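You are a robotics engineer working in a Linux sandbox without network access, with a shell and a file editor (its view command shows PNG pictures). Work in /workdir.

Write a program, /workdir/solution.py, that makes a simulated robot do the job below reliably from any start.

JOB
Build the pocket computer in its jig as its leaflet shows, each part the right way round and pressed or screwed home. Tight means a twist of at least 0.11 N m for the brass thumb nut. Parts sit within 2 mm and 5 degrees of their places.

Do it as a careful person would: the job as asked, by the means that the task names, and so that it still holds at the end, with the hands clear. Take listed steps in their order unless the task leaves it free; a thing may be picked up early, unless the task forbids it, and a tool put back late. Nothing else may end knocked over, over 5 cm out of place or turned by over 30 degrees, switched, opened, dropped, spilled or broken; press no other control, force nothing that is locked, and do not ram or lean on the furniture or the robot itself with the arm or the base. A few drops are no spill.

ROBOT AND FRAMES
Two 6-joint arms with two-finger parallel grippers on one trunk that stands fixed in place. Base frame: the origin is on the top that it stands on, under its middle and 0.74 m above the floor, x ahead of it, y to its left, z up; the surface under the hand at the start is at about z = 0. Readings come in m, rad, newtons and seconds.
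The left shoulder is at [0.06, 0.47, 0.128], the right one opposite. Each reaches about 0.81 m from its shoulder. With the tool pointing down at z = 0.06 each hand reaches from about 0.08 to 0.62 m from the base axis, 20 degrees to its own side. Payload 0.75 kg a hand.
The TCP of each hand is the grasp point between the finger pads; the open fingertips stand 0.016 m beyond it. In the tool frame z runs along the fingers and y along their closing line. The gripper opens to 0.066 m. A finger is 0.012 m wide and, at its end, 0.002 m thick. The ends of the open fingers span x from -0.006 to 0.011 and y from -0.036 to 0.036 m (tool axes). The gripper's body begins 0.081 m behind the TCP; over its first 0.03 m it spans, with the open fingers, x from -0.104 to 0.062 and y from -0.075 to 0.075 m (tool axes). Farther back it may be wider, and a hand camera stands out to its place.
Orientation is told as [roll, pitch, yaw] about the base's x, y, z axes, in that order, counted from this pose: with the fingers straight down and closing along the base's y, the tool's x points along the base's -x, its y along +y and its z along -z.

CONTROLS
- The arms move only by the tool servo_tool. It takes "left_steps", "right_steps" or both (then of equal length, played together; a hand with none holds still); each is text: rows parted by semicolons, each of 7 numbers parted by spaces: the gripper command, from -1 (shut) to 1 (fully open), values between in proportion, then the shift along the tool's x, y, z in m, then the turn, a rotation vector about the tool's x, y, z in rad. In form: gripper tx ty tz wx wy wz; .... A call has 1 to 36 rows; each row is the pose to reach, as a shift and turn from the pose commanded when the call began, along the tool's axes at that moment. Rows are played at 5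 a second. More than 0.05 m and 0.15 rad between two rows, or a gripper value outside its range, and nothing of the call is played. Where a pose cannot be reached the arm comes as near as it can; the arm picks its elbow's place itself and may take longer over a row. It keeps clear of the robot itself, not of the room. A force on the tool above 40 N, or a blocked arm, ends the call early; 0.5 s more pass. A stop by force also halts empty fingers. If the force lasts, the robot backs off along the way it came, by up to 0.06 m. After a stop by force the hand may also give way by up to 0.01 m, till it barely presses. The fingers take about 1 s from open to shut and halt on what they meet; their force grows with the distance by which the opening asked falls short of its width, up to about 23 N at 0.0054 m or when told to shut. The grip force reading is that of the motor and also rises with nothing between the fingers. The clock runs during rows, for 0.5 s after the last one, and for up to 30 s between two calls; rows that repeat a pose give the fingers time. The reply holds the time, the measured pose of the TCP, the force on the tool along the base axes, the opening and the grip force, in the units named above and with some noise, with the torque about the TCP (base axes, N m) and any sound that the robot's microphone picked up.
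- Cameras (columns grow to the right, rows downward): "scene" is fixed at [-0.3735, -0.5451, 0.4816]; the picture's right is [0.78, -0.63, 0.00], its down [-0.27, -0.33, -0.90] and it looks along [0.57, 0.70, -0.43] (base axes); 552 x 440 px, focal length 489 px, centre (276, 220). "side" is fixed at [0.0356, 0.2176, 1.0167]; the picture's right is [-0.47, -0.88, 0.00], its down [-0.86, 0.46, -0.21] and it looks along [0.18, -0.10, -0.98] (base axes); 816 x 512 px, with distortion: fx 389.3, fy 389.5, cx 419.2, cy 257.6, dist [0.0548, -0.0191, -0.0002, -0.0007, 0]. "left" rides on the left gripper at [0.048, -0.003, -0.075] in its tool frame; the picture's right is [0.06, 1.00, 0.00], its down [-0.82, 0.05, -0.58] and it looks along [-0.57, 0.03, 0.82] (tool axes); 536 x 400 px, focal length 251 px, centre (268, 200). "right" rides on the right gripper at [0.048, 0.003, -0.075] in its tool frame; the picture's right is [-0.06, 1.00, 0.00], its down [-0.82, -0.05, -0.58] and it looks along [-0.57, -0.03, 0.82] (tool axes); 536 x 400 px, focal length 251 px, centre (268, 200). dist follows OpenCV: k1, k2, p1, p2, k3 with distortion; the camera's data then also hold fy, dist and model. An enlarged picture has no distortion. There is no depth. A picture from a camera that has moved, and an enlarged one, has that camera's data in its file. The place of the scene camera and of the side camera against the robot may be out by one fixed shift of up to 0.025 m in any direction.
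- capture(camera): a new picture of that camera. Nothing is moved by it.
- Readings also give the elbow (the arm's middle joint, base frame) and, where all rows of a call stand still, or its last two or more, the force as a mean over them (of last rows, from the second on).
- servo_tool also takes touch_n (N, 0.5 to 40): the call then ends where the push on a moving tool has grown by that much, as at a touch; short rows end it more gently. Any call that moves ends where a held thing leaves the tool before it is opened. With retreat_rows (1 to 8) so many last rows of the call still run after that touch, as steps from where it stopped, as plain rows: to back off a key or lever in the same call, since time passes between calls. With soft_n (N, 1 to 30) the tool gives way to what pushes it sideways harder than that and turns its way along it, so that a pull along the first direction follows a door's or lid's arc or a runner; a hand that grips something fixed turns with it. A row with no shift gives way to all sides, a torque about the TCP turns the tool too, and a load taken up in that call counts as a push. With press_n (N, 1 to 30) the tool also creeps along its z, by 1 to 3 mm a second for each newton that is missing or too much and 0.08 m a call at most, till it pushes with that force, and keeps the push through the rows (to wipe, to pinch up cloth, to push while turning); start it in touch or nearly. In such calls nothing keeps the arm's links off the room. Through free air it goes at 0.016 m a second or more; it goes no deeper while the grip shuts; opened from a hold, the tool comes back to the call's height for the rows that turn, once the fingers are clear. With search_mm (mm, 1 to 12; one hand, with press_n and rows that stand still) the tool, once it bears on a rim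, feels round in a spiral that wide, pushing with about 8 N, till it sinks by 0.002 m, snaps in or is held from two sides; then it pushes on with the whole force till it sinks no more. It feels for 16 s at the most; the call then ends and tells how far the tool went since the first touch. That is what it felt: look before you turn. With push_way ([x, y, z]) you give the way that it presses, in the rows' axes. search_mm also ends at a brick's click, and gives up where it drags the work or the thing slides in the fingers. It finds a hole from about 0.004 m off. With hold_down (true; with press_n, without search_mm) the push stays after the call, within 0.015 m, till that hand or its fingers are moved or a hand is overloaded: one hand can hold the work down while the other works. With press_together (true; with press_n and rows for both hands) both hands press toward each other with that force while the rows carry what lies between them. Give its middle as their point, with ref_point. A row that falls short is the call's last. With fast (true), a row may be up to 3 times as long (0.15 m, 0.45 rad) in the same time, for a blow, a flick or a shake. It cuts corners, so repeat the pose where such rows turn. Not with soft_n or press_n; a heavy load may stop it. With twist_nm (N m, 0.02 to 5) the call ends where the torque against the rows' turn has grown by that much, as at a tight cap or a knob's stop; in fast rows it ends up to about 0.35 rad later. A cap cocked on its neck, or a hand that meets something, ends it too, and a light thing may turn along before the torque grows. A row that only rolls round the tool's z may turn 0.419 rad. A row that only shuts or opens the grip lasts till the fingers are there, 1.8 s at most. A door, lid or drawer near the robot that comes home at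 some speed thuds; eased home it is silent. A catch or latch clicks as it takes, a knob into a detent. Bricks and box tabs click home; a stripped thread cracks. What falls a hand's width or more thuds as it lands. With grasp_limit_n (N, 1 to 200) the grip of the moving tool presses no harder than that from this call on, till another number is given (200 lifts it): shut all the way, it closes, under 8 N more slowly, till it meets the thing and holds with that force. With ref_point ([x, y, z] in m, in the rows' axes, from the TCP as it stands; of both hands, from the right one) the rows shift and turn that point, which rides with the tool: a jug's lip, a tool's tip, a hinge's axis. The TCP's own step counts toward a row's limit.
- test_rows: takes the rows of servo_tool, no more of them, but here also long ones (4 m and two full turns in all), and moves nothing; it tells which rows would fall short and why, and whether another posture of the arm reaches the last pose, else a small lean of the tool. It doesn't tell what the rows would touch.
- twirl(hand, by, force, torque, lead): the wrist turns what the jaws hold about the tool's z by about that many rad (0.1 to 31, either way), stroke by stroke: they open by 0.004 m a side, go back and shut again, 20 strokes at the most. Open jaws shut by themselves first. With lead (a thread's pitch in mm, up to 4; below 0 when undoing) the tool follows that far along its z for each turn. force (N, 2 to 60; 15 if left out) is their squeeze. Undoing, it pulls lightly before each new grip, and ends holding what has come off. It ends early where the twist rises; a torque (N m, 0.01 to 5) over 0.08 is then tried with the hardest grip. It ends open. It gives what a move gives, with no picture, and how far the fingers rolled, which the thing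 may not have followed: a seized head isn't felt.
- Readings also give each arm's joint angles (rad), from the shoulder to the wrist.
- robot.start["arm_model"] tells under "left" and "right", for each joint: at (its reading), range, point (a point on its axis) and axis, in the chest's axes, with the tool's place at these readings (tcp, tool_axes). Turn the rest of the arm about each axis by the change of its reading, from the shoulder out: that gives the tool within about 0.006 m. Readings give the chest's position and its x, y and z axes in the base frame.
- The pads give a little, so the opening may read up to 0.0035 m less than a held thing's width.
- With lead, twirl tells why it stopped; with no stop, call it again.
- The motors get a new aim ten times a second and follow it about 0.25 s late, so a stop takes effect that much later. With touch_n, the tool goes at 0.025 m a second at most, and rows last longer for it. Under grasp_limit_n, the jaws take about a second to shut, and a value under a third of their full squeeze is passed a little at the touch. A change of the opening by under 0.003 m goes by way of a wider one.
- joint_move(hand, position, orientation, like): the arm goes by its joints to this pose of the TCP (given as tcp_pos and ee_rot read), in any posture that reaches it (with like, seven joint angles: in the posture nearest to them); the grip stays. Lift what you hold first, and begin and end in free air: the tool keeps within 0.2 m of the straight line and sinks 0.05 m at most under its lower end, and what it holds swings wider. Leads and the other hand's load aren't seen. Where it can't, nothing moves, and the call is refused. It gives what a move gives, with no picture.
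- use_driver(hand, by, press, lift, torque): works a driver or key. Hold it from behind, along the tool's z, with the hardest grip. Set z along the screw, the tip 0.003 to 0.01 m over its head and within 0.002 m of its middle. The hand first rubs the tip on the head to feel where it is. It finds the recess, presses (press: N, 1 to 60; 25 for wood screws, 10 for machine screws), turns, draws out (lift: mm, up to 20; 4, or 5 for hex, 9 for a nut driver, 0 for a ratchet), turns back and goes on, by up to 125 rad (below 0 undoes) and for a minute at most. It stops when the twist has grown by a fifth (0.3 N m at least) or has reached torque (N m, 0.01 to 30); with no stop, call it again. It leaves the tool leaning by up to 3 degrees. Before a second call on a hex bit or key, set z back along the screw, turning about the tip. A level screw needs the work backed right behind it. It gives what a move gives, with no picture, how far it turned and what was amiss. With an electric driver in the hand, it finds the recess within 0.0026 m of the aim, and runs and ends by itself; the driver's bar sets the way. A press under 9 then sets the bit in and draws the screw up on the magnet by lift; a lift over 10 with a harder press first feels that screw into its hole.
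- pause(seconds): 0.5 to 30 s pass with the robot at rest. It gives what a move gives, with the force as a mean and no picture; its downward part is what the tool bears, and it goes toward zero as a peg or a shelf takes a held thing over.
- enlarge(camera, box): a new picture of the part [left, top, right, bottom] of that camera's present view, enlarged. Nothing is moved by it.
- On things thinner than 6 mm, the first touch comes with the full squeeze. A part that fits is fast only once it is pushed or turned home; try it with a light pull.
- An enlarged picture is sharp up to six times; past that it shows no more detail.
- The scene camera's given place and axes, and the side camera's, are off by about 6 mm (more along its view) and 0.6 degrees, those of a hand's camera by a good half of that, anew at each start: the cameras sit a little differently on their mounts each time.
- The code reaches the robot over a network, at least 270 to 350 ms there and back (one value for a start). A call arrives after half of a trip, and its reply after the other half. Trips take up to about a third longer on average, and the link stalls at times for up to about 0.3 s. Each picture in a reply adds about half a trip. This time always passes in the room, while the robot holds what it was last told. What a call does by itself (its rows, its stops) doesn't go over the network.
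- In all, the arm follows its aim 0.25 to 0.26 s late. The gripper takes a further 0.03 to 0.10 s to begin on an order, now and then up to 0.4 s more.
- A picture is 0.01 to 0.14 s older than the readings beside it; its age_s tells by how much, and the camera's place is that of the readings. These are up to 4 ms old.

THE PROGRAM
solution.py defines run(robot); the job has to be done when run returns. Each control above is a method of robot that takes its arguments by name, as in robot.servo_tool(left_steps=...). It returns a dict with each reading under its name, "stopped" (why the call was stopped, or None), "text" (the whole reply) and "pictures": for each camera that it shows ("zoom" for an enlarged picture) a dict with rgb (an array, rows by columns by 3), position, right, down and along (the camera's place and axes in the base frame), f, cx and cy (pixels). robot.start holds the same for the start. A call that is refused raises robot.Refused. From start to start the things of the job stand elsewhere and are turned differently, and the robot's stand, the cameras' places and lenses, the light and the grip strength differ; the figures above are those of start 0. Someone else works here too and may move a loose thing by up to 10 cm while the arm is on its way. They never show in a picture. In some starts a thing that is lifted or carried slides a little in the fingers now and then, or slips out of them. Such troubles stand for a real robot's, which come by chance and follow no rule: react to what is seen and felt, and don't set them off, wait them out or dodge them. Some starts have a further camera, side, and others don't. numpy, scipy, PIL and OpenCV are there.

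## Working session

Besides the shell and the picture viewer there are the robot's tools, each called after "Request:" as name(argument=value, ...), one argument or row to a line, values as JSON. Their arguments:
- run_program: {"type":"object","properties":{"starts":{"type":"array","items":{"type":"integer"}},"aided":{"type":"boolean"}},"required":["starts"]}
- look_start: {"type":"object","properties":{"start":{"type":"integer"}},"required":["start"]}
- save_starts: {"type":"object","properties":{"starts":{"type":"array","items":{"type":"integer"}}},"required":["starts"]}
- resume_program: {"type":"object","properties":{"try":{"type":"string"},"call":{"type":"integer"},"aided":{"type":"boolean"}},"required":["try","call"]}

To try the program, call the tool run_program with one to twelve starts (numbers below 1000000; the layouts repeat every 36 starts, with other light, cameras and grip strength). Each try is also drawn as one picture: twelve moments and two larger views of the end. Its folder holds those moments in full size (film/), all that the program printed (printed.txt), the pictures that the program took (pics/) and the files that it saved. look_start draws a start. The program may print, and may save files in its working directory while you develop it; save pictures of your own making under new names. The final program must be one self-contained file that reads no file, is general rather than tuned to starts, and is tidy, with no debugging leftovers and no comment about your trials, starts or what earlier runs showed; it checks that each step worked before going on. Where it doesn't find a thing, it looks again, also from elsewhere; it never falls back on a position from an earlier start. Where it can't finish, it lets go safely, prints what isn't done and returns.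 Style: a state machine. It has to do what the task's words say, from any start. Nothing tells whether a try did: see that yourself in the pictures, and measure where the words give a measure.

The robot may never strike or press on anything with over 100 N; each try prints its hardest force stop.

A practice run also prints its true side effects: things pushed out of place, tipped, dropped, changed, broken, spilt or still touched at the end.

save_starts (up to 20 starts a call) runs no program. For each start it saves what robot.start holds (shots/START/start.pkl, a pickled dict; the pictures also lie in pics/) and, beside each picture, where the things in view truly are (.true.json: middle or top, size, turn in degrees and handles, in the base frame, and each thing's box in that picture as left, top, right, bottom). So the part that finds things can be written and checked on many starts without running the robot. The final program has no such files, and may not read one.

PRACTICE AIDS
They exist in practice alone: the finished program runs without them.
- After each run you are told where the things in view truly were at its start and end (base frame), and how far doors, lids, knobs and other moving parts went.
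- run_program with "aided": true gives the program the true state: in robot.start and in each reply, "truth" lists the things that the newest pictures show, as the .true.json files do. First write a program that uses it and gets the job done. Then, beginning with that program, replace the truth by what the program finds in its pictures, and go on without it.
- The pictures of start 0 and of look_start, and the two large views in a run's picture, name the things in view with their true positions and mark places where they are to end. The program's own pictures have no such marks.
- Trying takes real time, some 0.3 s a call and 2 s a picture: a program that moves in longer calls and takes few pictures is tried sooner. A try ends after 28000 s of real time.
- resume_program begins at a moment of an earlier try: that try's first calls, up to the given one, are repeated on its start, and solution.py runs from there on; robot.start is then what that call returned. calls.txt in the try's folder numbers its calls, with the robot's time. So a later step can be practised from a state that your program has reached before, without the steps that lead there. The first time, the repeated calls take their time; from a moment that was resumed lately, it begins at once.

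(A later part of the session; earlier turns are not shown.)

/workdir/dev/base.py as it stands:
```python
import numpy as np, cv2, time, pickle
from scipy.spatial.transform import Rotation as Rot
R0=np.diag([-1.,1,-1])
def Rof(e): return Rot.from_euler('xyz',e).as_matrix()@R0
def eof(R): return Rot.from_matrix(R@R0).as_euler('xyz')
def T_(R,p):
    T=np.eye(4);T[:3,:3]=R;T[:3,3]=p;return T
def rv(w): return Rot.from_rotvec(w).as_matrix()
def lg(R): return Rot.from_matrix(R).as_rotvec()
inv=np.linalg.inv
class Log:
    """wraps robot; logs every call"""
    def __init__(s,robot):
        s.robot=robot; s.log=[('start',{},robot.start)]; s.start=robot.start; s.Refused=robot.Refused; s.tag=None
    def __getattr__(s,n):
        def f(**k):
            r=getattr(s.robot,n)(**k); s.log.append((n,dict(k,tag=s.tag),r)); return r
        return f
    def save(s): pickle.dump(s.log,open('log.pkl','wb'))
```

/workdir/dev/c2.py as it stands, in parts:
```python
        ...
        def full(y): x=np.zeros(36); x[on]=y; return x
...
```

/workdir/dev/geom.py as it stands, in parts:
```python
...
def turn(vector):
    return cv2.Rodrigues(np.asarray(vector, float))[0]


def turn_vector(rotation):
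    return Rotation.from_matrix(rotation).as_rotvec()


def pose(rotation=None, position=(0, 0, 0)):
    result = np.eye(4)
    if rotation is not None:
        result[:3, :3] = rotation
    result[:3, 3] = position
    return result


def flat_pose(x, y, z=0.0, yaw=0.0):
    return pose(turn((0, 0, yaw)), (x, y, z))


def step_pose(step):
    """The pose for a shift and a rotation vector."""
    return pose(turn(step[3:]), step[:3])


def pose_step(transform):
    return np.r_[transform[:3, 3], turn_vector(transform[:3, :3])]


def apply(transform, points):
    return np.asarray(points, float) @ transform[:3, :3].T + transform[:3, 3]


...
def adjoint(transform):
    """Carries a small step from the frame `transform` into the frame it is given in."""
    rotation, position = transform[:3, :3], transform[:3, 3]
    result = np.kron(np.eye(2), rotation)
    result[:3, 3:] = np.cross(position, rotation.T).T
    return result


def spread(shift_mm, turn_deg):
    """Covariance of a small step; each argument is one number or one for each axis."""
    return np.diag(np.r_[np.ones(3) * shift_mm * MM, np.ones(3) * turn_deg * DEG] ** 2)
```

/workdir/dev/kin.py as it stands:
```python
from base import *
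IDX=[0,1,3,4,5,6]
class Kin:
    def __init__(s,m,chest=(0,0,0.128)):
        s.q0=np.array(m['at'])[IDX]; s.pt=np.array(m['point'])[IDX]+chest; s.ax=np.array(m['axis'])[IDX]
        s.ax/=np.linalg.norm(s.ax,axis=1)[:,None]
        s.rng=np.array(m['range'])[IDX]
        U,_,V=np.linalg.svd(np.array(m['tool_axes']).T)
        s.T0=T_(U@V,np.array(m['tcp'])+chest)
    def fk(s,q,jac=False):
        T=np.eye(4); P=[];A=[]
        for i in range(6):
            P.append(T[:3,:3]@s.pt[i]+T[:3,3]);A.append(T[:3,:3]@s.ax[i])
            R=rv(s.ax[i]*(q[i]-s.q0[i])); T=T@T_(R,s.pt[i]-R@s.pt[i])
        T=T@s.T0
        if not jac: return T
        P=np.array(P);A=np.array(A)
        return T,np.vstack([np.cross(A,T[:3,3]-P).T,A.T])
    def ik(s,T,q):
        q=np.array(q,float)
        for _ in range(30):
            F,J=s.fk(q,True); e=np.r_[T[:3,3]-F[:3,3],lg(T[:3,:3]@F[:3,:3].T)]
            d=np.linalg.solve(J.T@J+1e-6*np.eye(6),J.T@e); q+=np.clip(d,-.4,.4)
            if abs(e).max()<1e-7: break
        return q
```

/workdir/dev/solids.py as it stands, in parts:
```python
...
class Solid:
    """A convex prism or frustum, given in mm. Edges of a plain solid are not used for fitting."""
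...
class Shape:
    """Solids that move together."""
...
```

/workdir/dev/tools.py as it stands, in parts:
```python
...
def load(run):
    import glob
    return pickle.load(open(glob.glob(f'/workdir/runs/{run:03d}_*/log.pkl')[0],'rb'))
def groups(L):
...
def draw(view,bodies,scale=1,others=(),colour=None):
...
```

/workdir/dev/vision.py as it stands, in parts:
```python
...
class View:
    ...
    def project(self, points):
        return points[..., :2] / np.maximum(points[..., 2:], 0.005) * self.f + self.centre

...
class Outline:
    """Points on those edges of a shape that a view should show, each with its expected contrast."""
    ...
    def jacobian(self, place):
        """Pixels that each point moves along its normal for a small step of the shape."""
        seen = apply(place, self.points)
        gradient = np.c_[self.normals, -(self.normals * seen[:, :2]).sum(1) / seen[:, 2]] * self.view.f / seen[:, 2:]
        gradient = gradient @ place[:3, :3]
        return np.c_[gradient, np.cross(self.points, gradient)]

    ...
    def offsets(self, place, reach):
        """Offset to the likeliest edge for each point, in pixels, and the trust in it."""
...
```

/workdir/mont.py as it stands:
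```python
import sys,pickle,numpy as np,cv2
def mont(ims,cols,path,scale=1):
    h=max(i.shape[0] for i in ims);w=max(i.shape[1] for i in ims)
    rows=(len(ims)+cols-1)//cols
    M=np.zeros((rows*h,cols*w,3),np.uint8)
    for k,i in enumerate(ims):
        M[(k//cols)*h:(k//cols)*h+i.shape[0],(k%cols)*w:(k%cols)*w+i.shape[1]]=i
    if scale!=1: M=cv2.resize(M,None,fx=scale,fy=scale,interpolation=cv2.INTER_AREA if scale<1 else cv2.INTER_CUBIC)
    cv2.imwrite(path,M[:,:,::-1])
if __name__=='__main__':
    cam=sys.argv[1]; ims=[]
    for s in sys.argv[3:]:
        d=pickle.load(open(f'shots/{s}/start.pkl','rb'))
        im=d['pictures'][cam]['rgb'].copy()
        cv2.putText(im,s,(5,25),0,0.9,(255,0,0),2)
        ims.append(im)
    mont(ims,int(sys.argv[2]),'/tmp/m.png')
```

View /tmp/m.png

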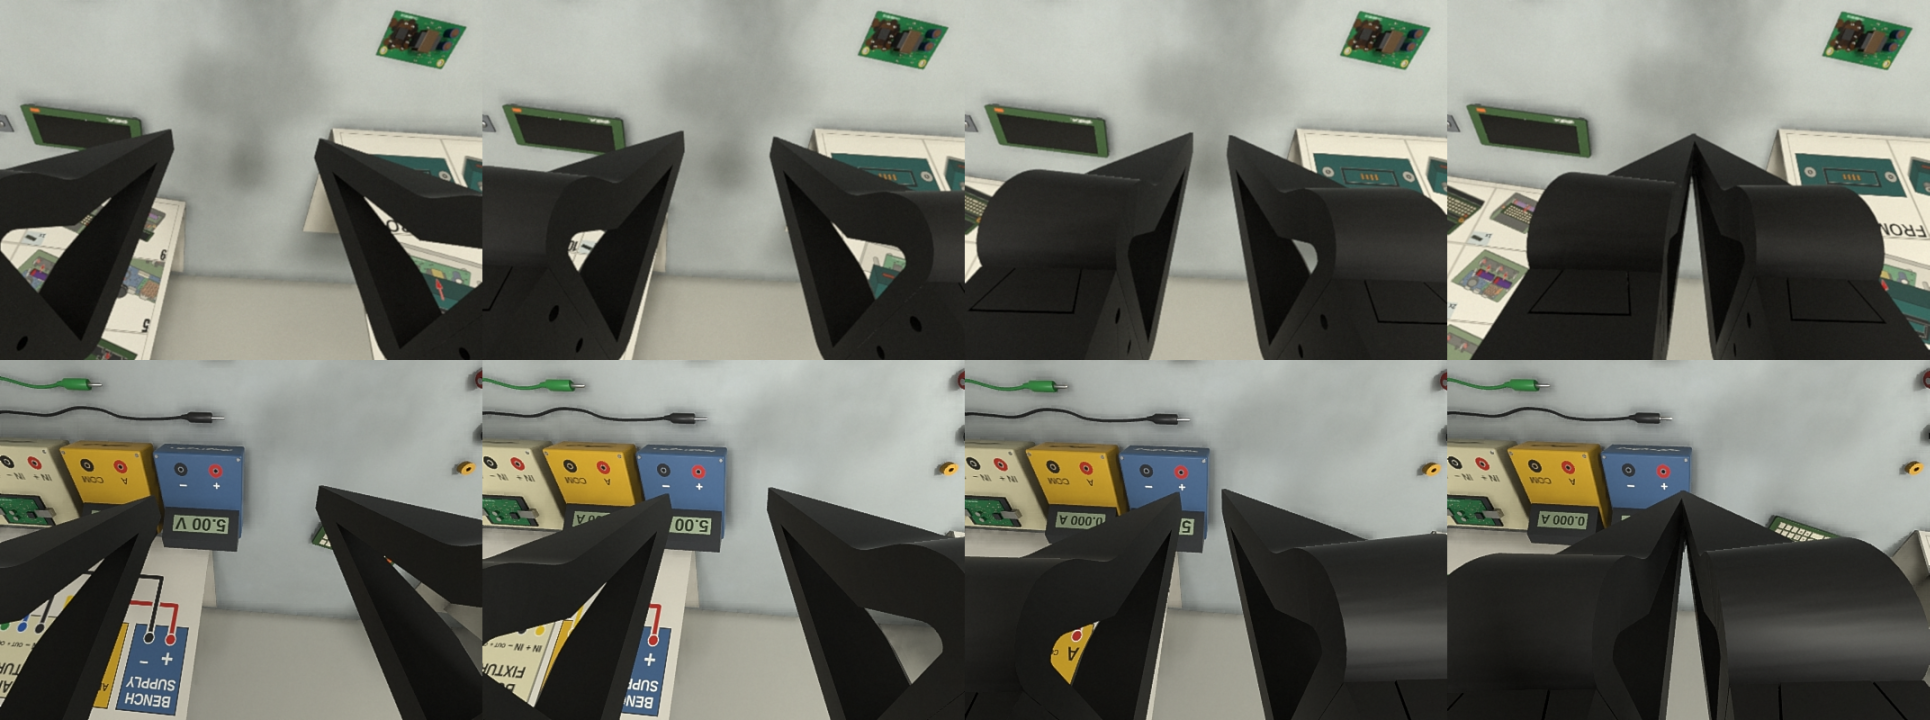

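View /tmp/m2.png

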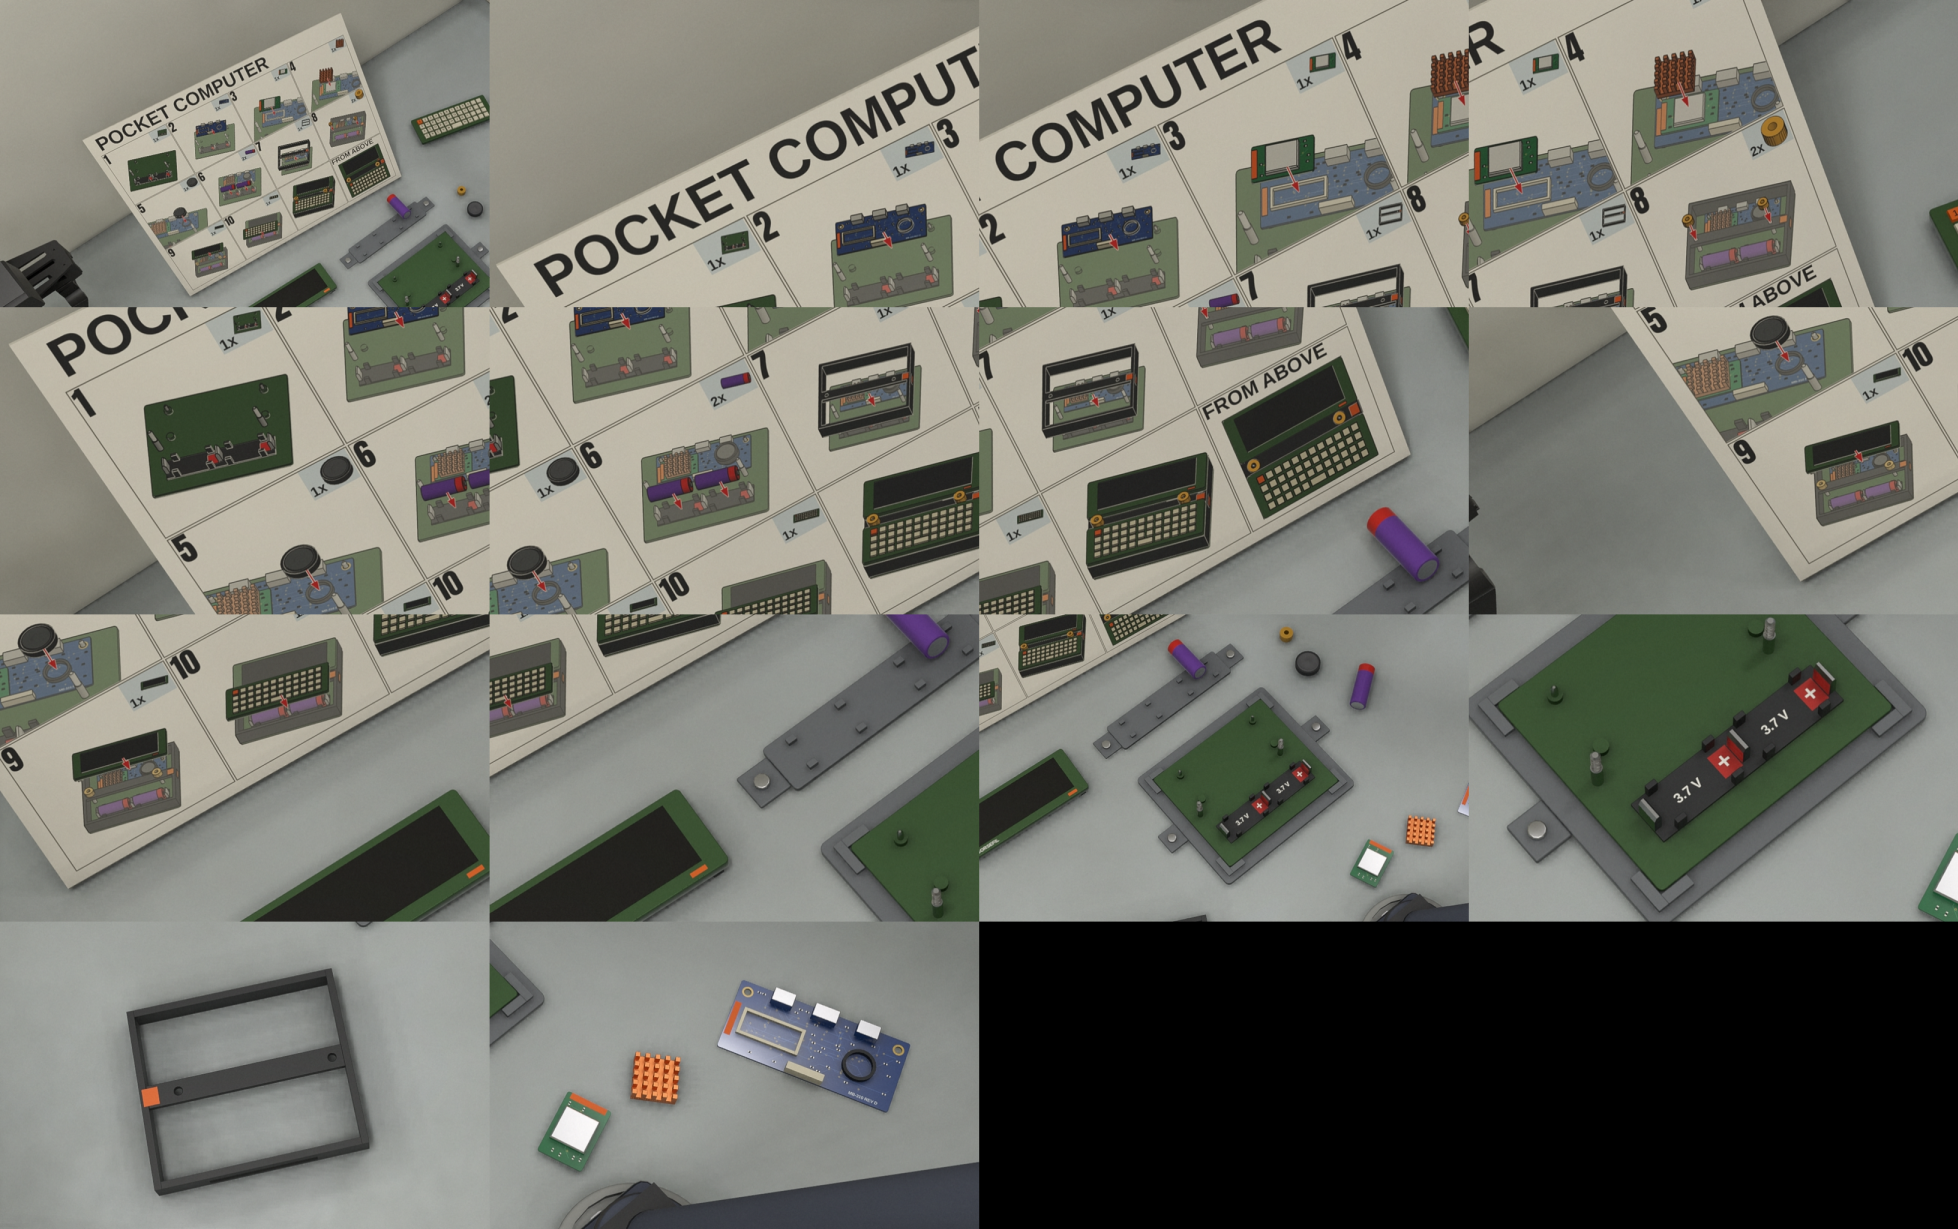

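```bash
cd /workdir/dev && python3 - <<'E'
from tools import *
ims=[]
for s,h in ((7,'left'),(13,'left'),(26,'right')):
    L=pickle.load(open(f'/workdir/runs/007_start{s}/log.pkl','rb'))
    for g in groups(L):
        if g['tag'].startswith('fing') and g['hand']==h:
            im=g['pics'][1]['rgb'].astype(float); im=(255*(im/255)**.55).astype(np.uint8); ims+= [im]
mont(ims,4,'/tmp/m.png',.93)
E
python3 c2.py | grep -A2 X0 | cut -c1-150
```

```text
(7, 'left') X0 [ 48.31  -2.14 -74.15 -28.13 -26.47  83.6 ]
  off+he chi 0.71 rms [0.59 0.45 0.57 0.14 0.21 0.04]
  +grav chi 0.67 rms [0.57 0.45 0.57 0.15 0.2  0.04]
--
(7, 'right') X0 [ 48.21   2.85 -74.61 -26.84 -28.54  90.17]
  off+he chi 0.67 rms [0.55 0.24 0.39 0.08 0.19 0.05]
  +grav chi 0.67 rms [0.54 0.26 0.38 0.08 0.18 0.04]
--
(13, 'left') X0 [ 47.71  -2.14 -73.96 -28.07 -26.45  83.57]
  off+he chi 0.58 rms [0.42 0.27 0.4  0.11 0.15 0.02]
  +grav chi 0.58 rms [0.4  0.32 0.4  0.11 0.14 0.03]
--
(13, 'right') X0 [ 48.16   3.1  -74.58 -26.86 -28.51  90.18]
  off+he chi 0.66 rms [0.5  0.41 0.37 0.1  0.19 0.04]
  +grav chi 0.63 rms [0.5  0.44 0.37 0.11 0.2  0.04]
--
(26, 'left') X0 [ 48.53  -3.46 -73.87 -28.13 -26.51  83.53]
  off+he chi 0.71 rms [0.55 0.38 0.46 0.14 0.16 0.05]
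  +grav chi 0.71 rms [0.55 0.43 0.45 0.15 0.14 0.05]
--
(26, 'right') X0 [ 47.76   2.61 -74.55 -26.84 -28.49  90.11]
  off+he chi 0.74 rms [0.51 0.42 0.48 0.15 0.16 0.04]
  +grav chi 0.8 rms [0.52 0.44 0.49 0.16 0.16 0.05]
```

View /tmp/m.png

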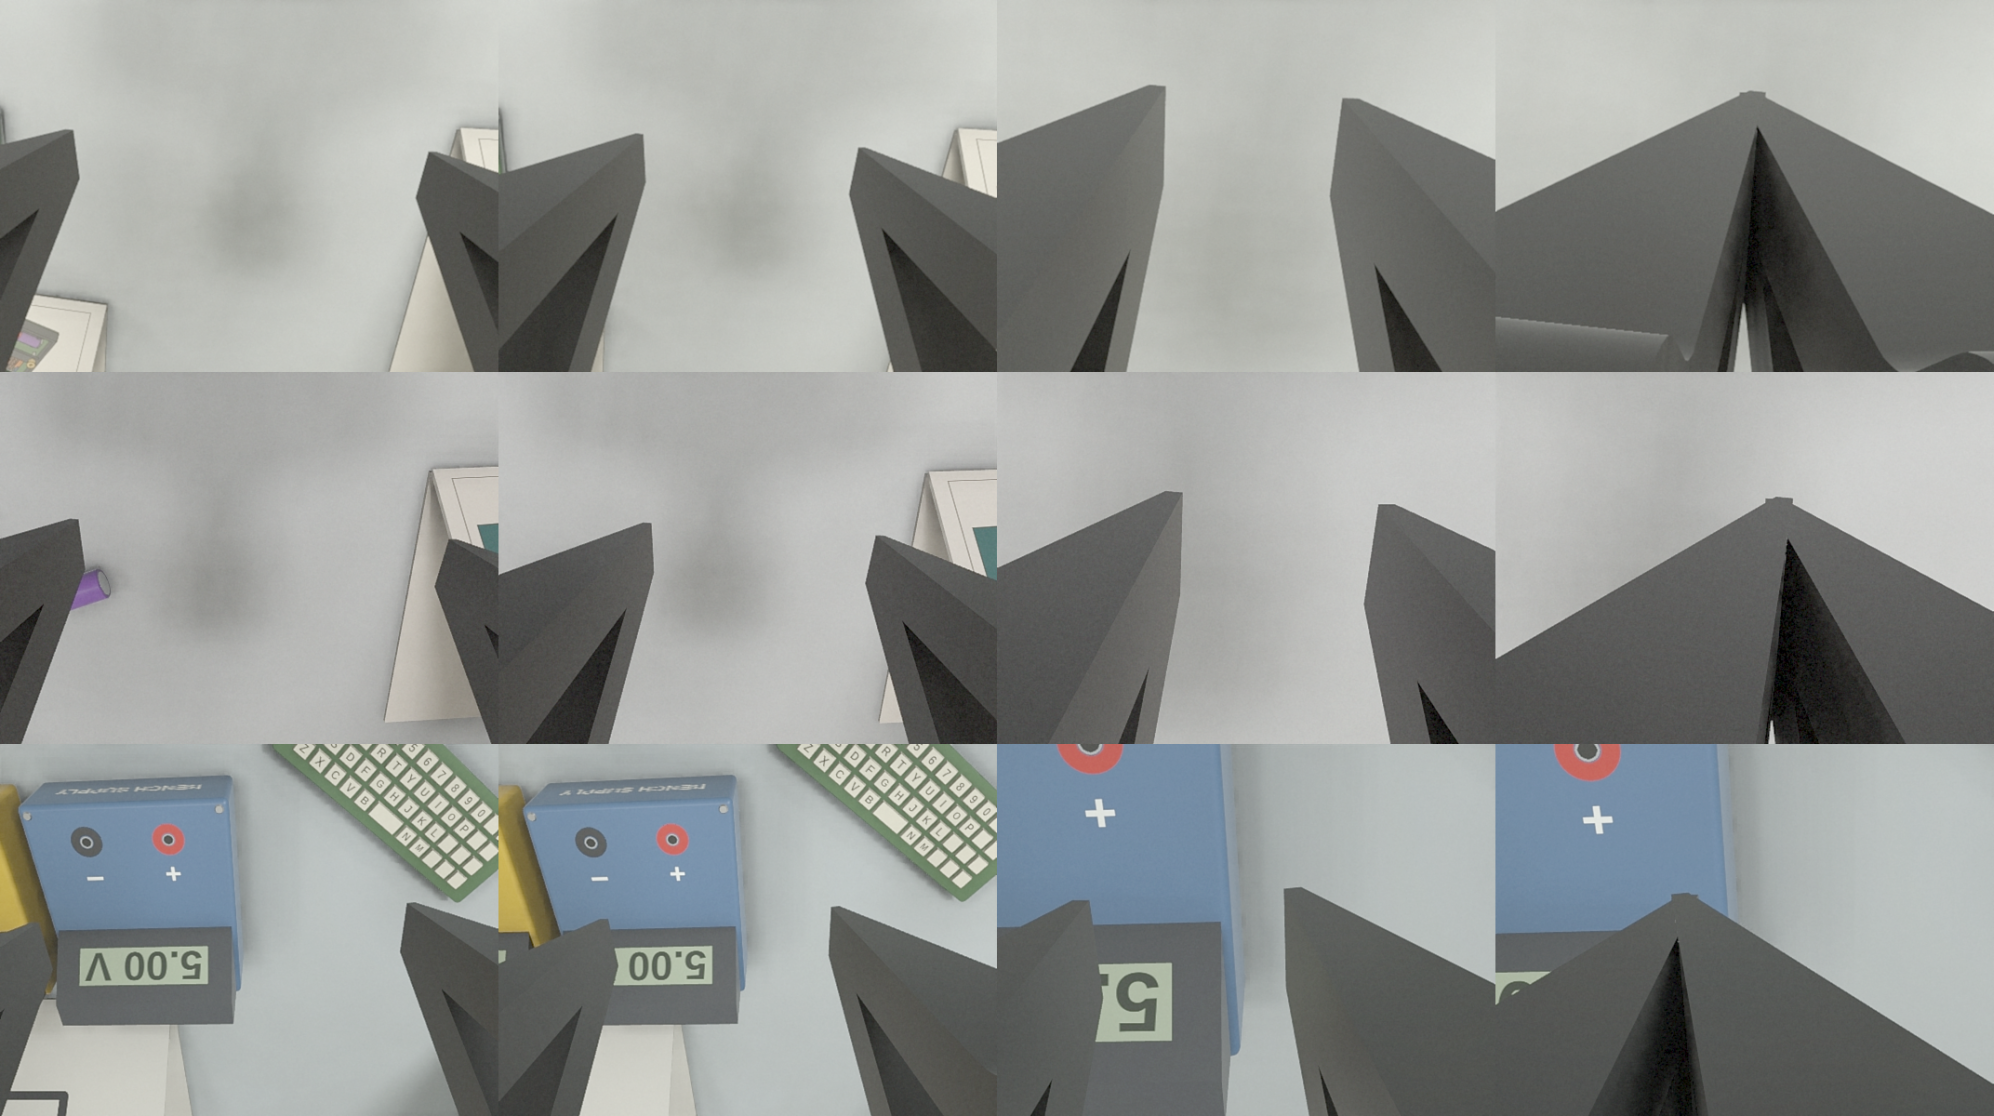

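```bash
cd /workdir/dev && cat > f1.py <<'E'
from tools import *
import kin
from scipy.optimize import least_squares
D=pickle.load(open('cal.pkl','rb')); W=flat_pose(.245,0,0,-90*DEG)
U=np.r_[[MM]*3,[DEG]*3]; XC={}
for key,d in D.items():
    K=kin.Kin(d['model']); obs=d['obs']
    X0=pose(turn(np.mean([turn_vector((inv(o['T'])@o['Tc'])[:3,:3]) for o in obs],0)),np.mean([(inv(o['T'])@o['Tc'])[:3,3] for o in obs],0))
    for o in obs:
        o['qf']=K.ik(o['Tc']@inv(X0),o['q'])
        o['Li']=inv(np.linalg.cholesky(o['cov']*4+adjoint(inv(o['P']))@spread(.1,.02)@adjoint(inv(o['P'])).T))
    def res(x):
        return np.array([o['Li']@pose_step(inv(o['P'])@inv(K.fk(o['qf']+x[:6]*DEG)@step_pose(x[6:12]*U)@X0)@W@step_pose(x[12:]*U)) for o in obs])
    sg=np.array([3]*6+[4]*3+[.5]*3+[.5,.5,.01,.01,.01,.3])
    s=least_squares(lambda y:np.r_[res(y).ravel(),y/sg],np.zeros(18),max_nfev=8)
    print(key,s.x,'\n    sd',np.sqrt(np.diag(inv(s.jac.T@s.jac))))
    XC[key]=(step_pose(s.x[6:12]*U)@X0,X0)
pickle.dump(XC,open('xc.pkl','wb'))
E
python3 f1.py
cat > f2.py <<'E'
from tools import *
XC=pickle.load(open('xc.pkl','rb')); U=np.r_[[MM]*3,[DEG]*3]
def fingers(w,xa=-3.5,xb=8.5,yi=-1,t=2,zt=16,xa2=-12,xb2=15,yi2=2,yo2=18,zb=-25):
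    return Shape([Solid([(xa,s*(w/2+yi),zt),(xb,s*(w/2+yi),zt),(xb,s*(w/2+yi+t),zt),(xa,s*(w/2+yi+t),zt)],
      [(xa2,s*(w/2+yi2),zb),(xb2,s*(w/2+yi2),zb),(xb2,s*(w/2+yo2),zb),(xa2,s*(w/2+yo2),zb)],'finger') for s in(-1,1)])
obs=[]
for s in (7,13,26):
    L=pickle.load(open(f'/workdir/runs/007_start{s}/log.pkl','rb')); G=groups(L)
    for h in('left','right'):
        obs.append(dict(key=(s,h),P=inv(XC[s,h][0]),views=[(v,L[g['i']-1][2][h+'_grip_width']/MM) for g in G if g['hand']==h and g['tag'].startswith('fing') and g['tag']!='fing-1' for v in g['views']]))
if __name__=='__main__':
    ims=[]
    for o in obs[:4]:
        for v,w in o['views'][:4]:
            im=np.clip(v.rgb,0,255).astype(np.uint8).copy()
            for a,b in fingers(w).edges[:,:2]:
                p,q=v.project(apply(o['P'],np.array([a,b]))).round().astype(int); cv2.line(im,tuple(p),tuple(q),(0,255,0))
            ims.append(im)
    mont(ims,4,'/tmp/m.png',.9)
E
python3 f2.py
```

```text
(7, 'left') [-0.78 -0.17 -0.02  1.61  1.24 -0.06  1.31 -1.95 -4.1   0.03 -0.09  0.    0.03 -0.13  0.    0.    0.    0.4 ] 
    sd [0.06 0.05 0.06 0.03 0.04 0.5  0.11 0.11 0.23 0.04 0.04 0.49 0.25 0.46 0.01 0.01 0.01 0.09]
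(7, 'right') [ 1.98  0.28  0.09 -4.59 -1.65 -2.38 -3.63  1.66  5.26 -0.   -0.39 -0.07  2.04 -0.59  0.   -0.01  0.    0.6 ] 
    sd [0.06 0.05 0.05 0.02 0.04 0.5  0.1  0.11 0.21 0.04 0.04 0.49 0.24 0.46 0.01 0.01 0.01 0.1 ]
(13, 'left') [ 1.15  0.08 -0.12 -3.36  0.51 -2.26  1.75 -4.19  1.88 -0.1   0.06  0.06 -1.83 -0.68  0.    0.    0.   -0.11] 
    sd [0.06 0.05 0.05 0.02 0.04 0.5  0.11 0.1  0.22 0.04 0.04 0.49 0.25 0.46 0.01 0.01 0.01 0.09]
(13, 'right') [-1.25 -0.04 -0.06  0.9   2.43  1.1  -1.97  2.4  -1.45  0.09 -0.28  0.03  2.02 -1.07  0.    0.   -0.   -0.8 ] 
    sd [0.06 0.05 0.05 0.03 0.04 0.5  0.11 0.12 0.22 0.04 0.04 0.49 0.25 0.46 0.01 0.01 0.01 0.1 ]
(26, 'left') [ 0.47  0.02  0.15 -2.54  0.5  -0.96  2.21  0.67  1.91  0.    0.13  0.03 -3.02 -1.29 -0.   -0.   -0.    0.31] 
    sd [0.06 0.05 0.05 0.02 0.04 0.5  0.11 0.1  0.22 0.04 0.04 0.49 0.25 0.46 0.01 0.01 0.01 0.09]
(26, 'right') [ 2.5   0.31 -0.31 -3.32 -3.39  0.82  4.09  3.33  2.93  0.19 -0.3   0.02 -3.47  1.84  0.   -0.   -0.01  1.39] 
    sd [0.06 0.05 0.05 0.02 0.04 0.5  0.11 0.12 0.22 0.04 0.04 0.49 0.24 0.46 0.01 0.01 0.01 0.1 ]
```

View /tmp/m.png

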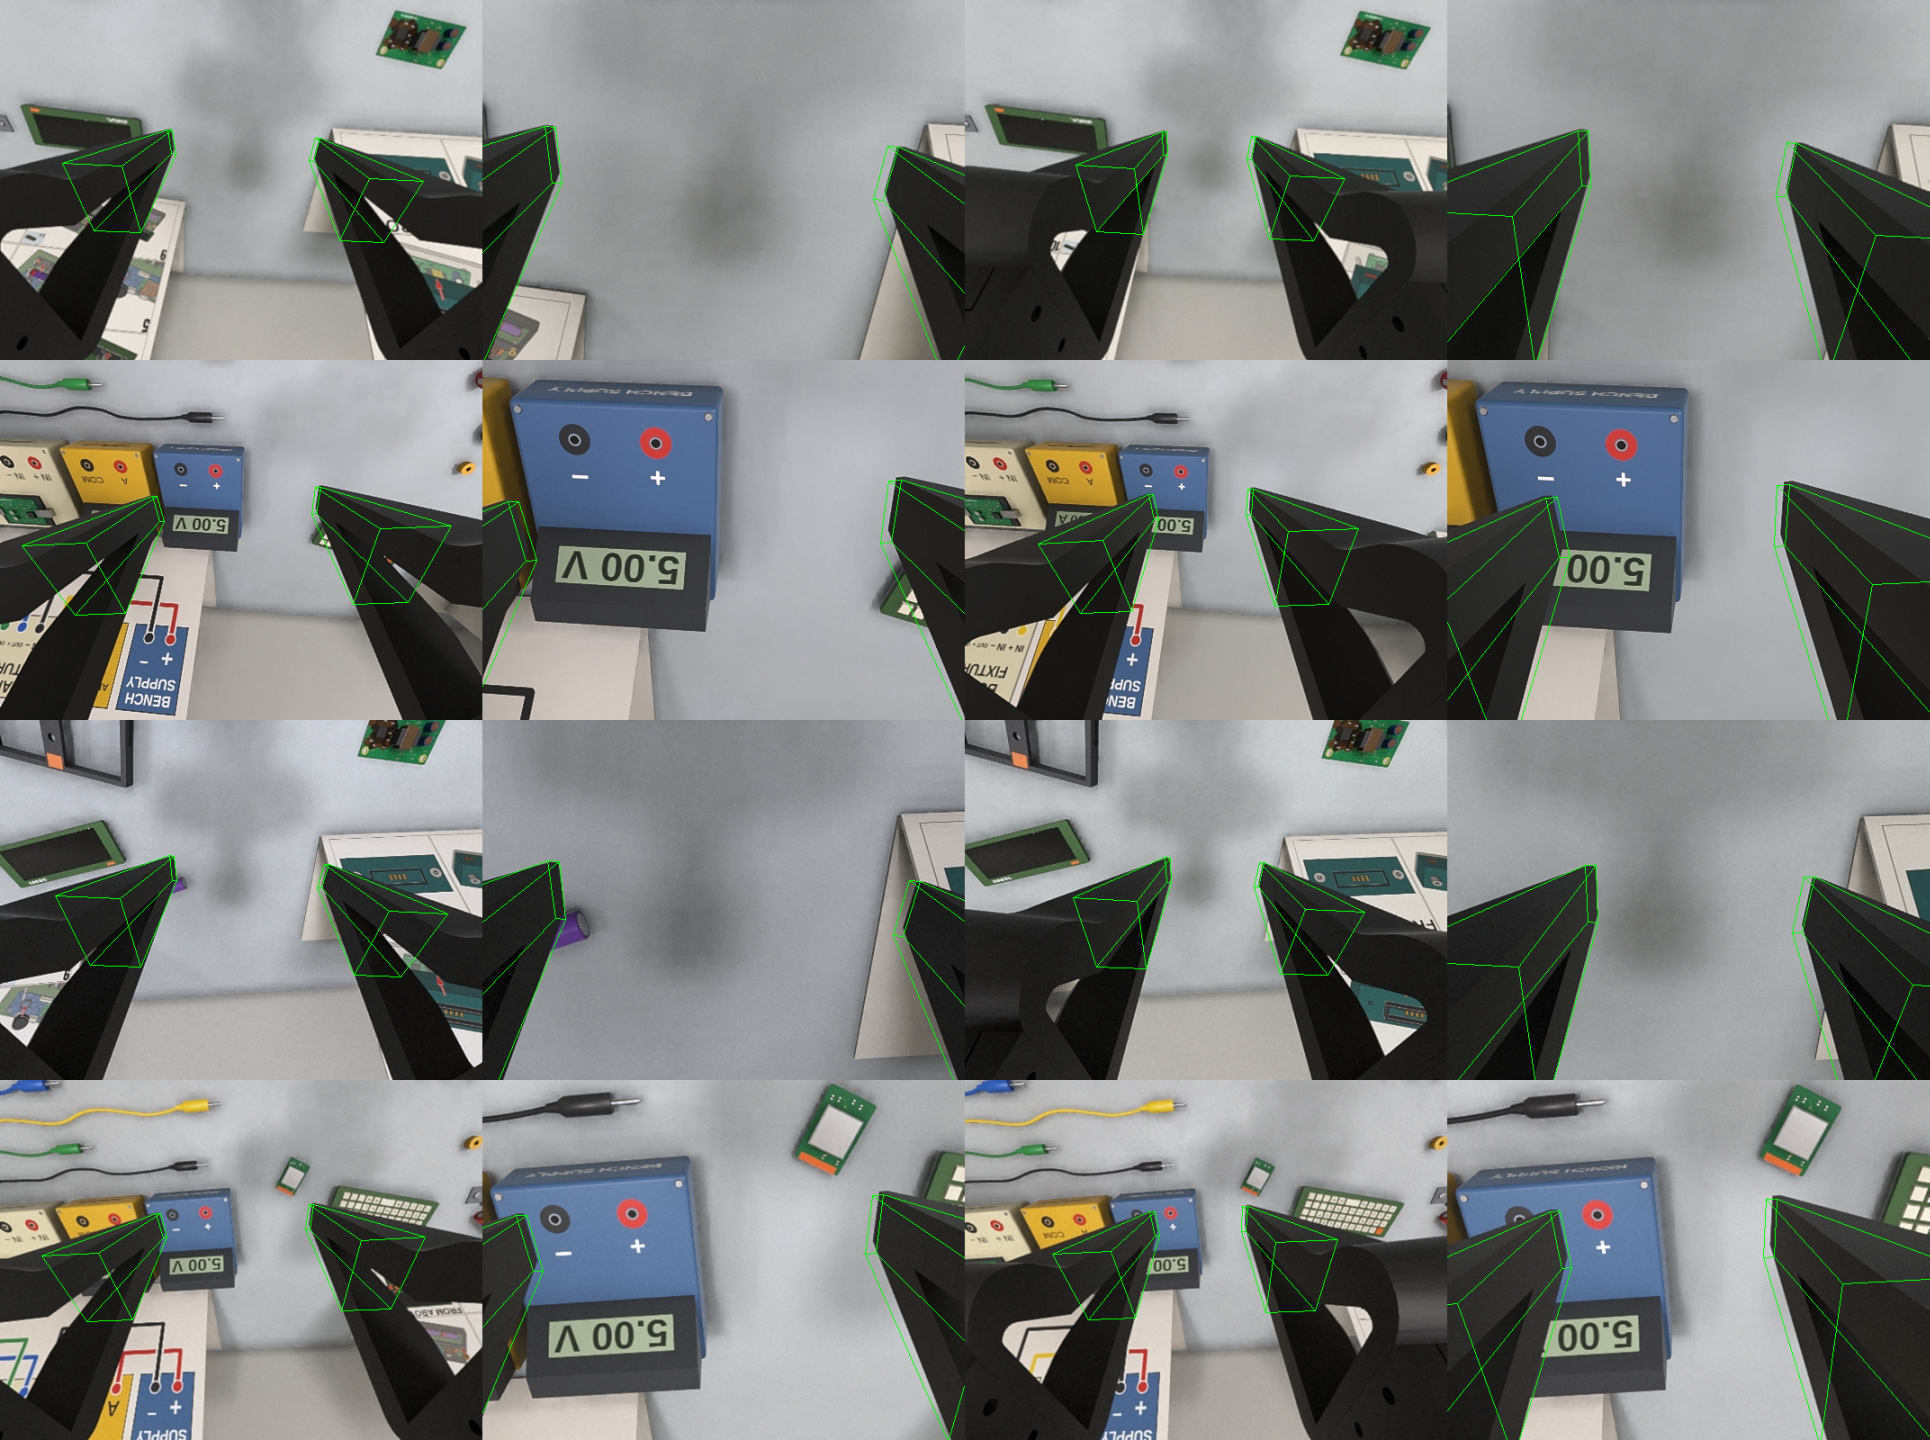

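```bash
cd /workdir/dev && cat > f3.py <<'E'
from f2 import *
import inspect
def fingers(w,xa=-3.5,xb=8.5,yi=-1,t=2,zt=16,xa2=-12,xb2=15,yi2=2,yo2=18,zb=-25,y0=0):
    return Shape([Solid([(xa,y0+s*(w/2+yi),zt),(xb,y0+s*(w/2+yi),zt),(xb,y0+s*(w/2+yi+t),zt),(xa,y0+s*(w/2+yi+t),zt)],
      [(xa2,y0+s*(w/2+yi2),zb),(xb2,y0+s*(w/2+yi2),zb),(xb2,y0+s*(w/2+yo2),zb),(xa2,y0+s*(w/2+yo2),zb)],'finger') for s in(-1,1)])
par={k:v.default for k,v in inspect.signature(fingers).parameters.items() if k!='w'}; p0=dict(par)
free='xa xb yi t zt xa2 xb2 yi2 yo2 y0'.split(); n=len(free)
for o in obs: o['P0']=o['P'].copy()
for reach,tol in ((8,4),(6,3),(4,2),(3,1.2),(3,1),(2,.7),(2,.6)):
    rows=[];offs=[];trs=[]
    for gi,o in enumerate(obs):
        for v,w in o['views']:
            S=fingers(w,**par); Sp=[fingers(w,**{**par,k:par[k]+.05}) for k in free]
            P=o['P']; ol=Outline(v,S,P,[],spacing=3,most=1500)
            keep=ol.points[:,2]>-.012
            sc=math.sqrt(v.f/251)
            off,tr=ol.offsets(P,math.ceil(reach*sc)); J=ol.jacobian(P); tr=tr*keep
            a,b=S.edges[ol.edge,0],S.edges[ol.edge,1]; t=(((ol.points-a)*(b-a)).sum(1)/((b-a)**2).sum(1))[:,None]
            R=np.zeros((len(off),n+6*len(obs))); R[:,n+6*gi:n+6*gi+6]=J*U
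            for k,s in enumerate(Sp): R[:,k]=((s.edges[ol.edge,0]*(1-t)+s.edges[ol.edge,1]*t-ol.points)*J[:,:3]).sum(1)/.05
            rows.append(R/sc);offs.append(off/sc);trs.append(tr)
    R=np.vstack(rows);off=np.concatenate(offs);tr=np.concatenate(trs)
    pw=np.r_[np.full(n,1/5**2),np.tile([1/.3**2]*3+[1/.05**2]*2+[1/.5**2],len(obs))]; away=np.r_[[par[k]-p0[k] for k in free],np.concatenate([pose_step(inv(o['P0'])@o['P'])/U for o in obs])]
    x=np.zeros(R.shape[1])
    for _ in range(8):
        m=off-R@x; w=tr/(1+(m/tol)**2)**2
        N=R.T@(R*w[:,None])+np.diag(pw); x=np.linalg.solve(N,R.T@(w*off)-pw*away)
    for k,name in enumerate(free): par[name]+=x[k]
    for gi,o in enumerate(obs): o['P']=o['P']@step_pose(x[n+6*gi:n+6*gi+6]*U)
sd=np.sqrt(np.diag(inv(N)))
print('rms',np.sqrt((w*m*m).sum()/w.sum()).round(3))
print(', '.join(f'{k}={par[k]:.2f}({sd[i]:.2f})' for i,k in enumerate(free)))
for o in obs: print(o['key'],ps(inv(o['P0'])@o['P']),[w for v,w in o['views'][::2]])
mont([draw(v,[(fingers(w,**par),o['P'])]) for o in obs[:2] for v,w in o['views']],4,'/tmp/m.png',.9)
E
python3 f3.py
```

```text
rms 0.167
xa=-1.27(0.13), xb=8.69(0.13), yi=-0.11(0.01), t=1.75(0.05), zt=16.05(0.13), xa2=-15.68(0.18), xb2=16.53(0.16), yi2=3.90(0.05), yo2=20.72(0.24), y0=0.17(0.12)
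(7, 'left') [ 0.18  0.57 -0.52  0.02 -0.01  0.21] [65.9, 40.0, 16.0]
(7, 'right') [ 0.34 -0.04 -0.09 -0.01 -0.03 -0.21] [65.9, 40.0, 17.0]
(13, 'left') [-0.54  0.6   0.27  0.03  0.02 -0.1 ] [66.0, 40.0, 17.0]
(13, 'right') [ 0.16  0.14  0.29 -0.01 -0.   -0.31] [66.0, 40.0, 17.0]
(26, 'left') [ 0.   -0.79 -0.02  0.01  0.01  0.03] [66.0, 40.0, 16.0]
(26, 'right') [-0.13 -0.48  0.08 -0.02  0.01 -0.04] [66.0, 40.0, 17.0]
```

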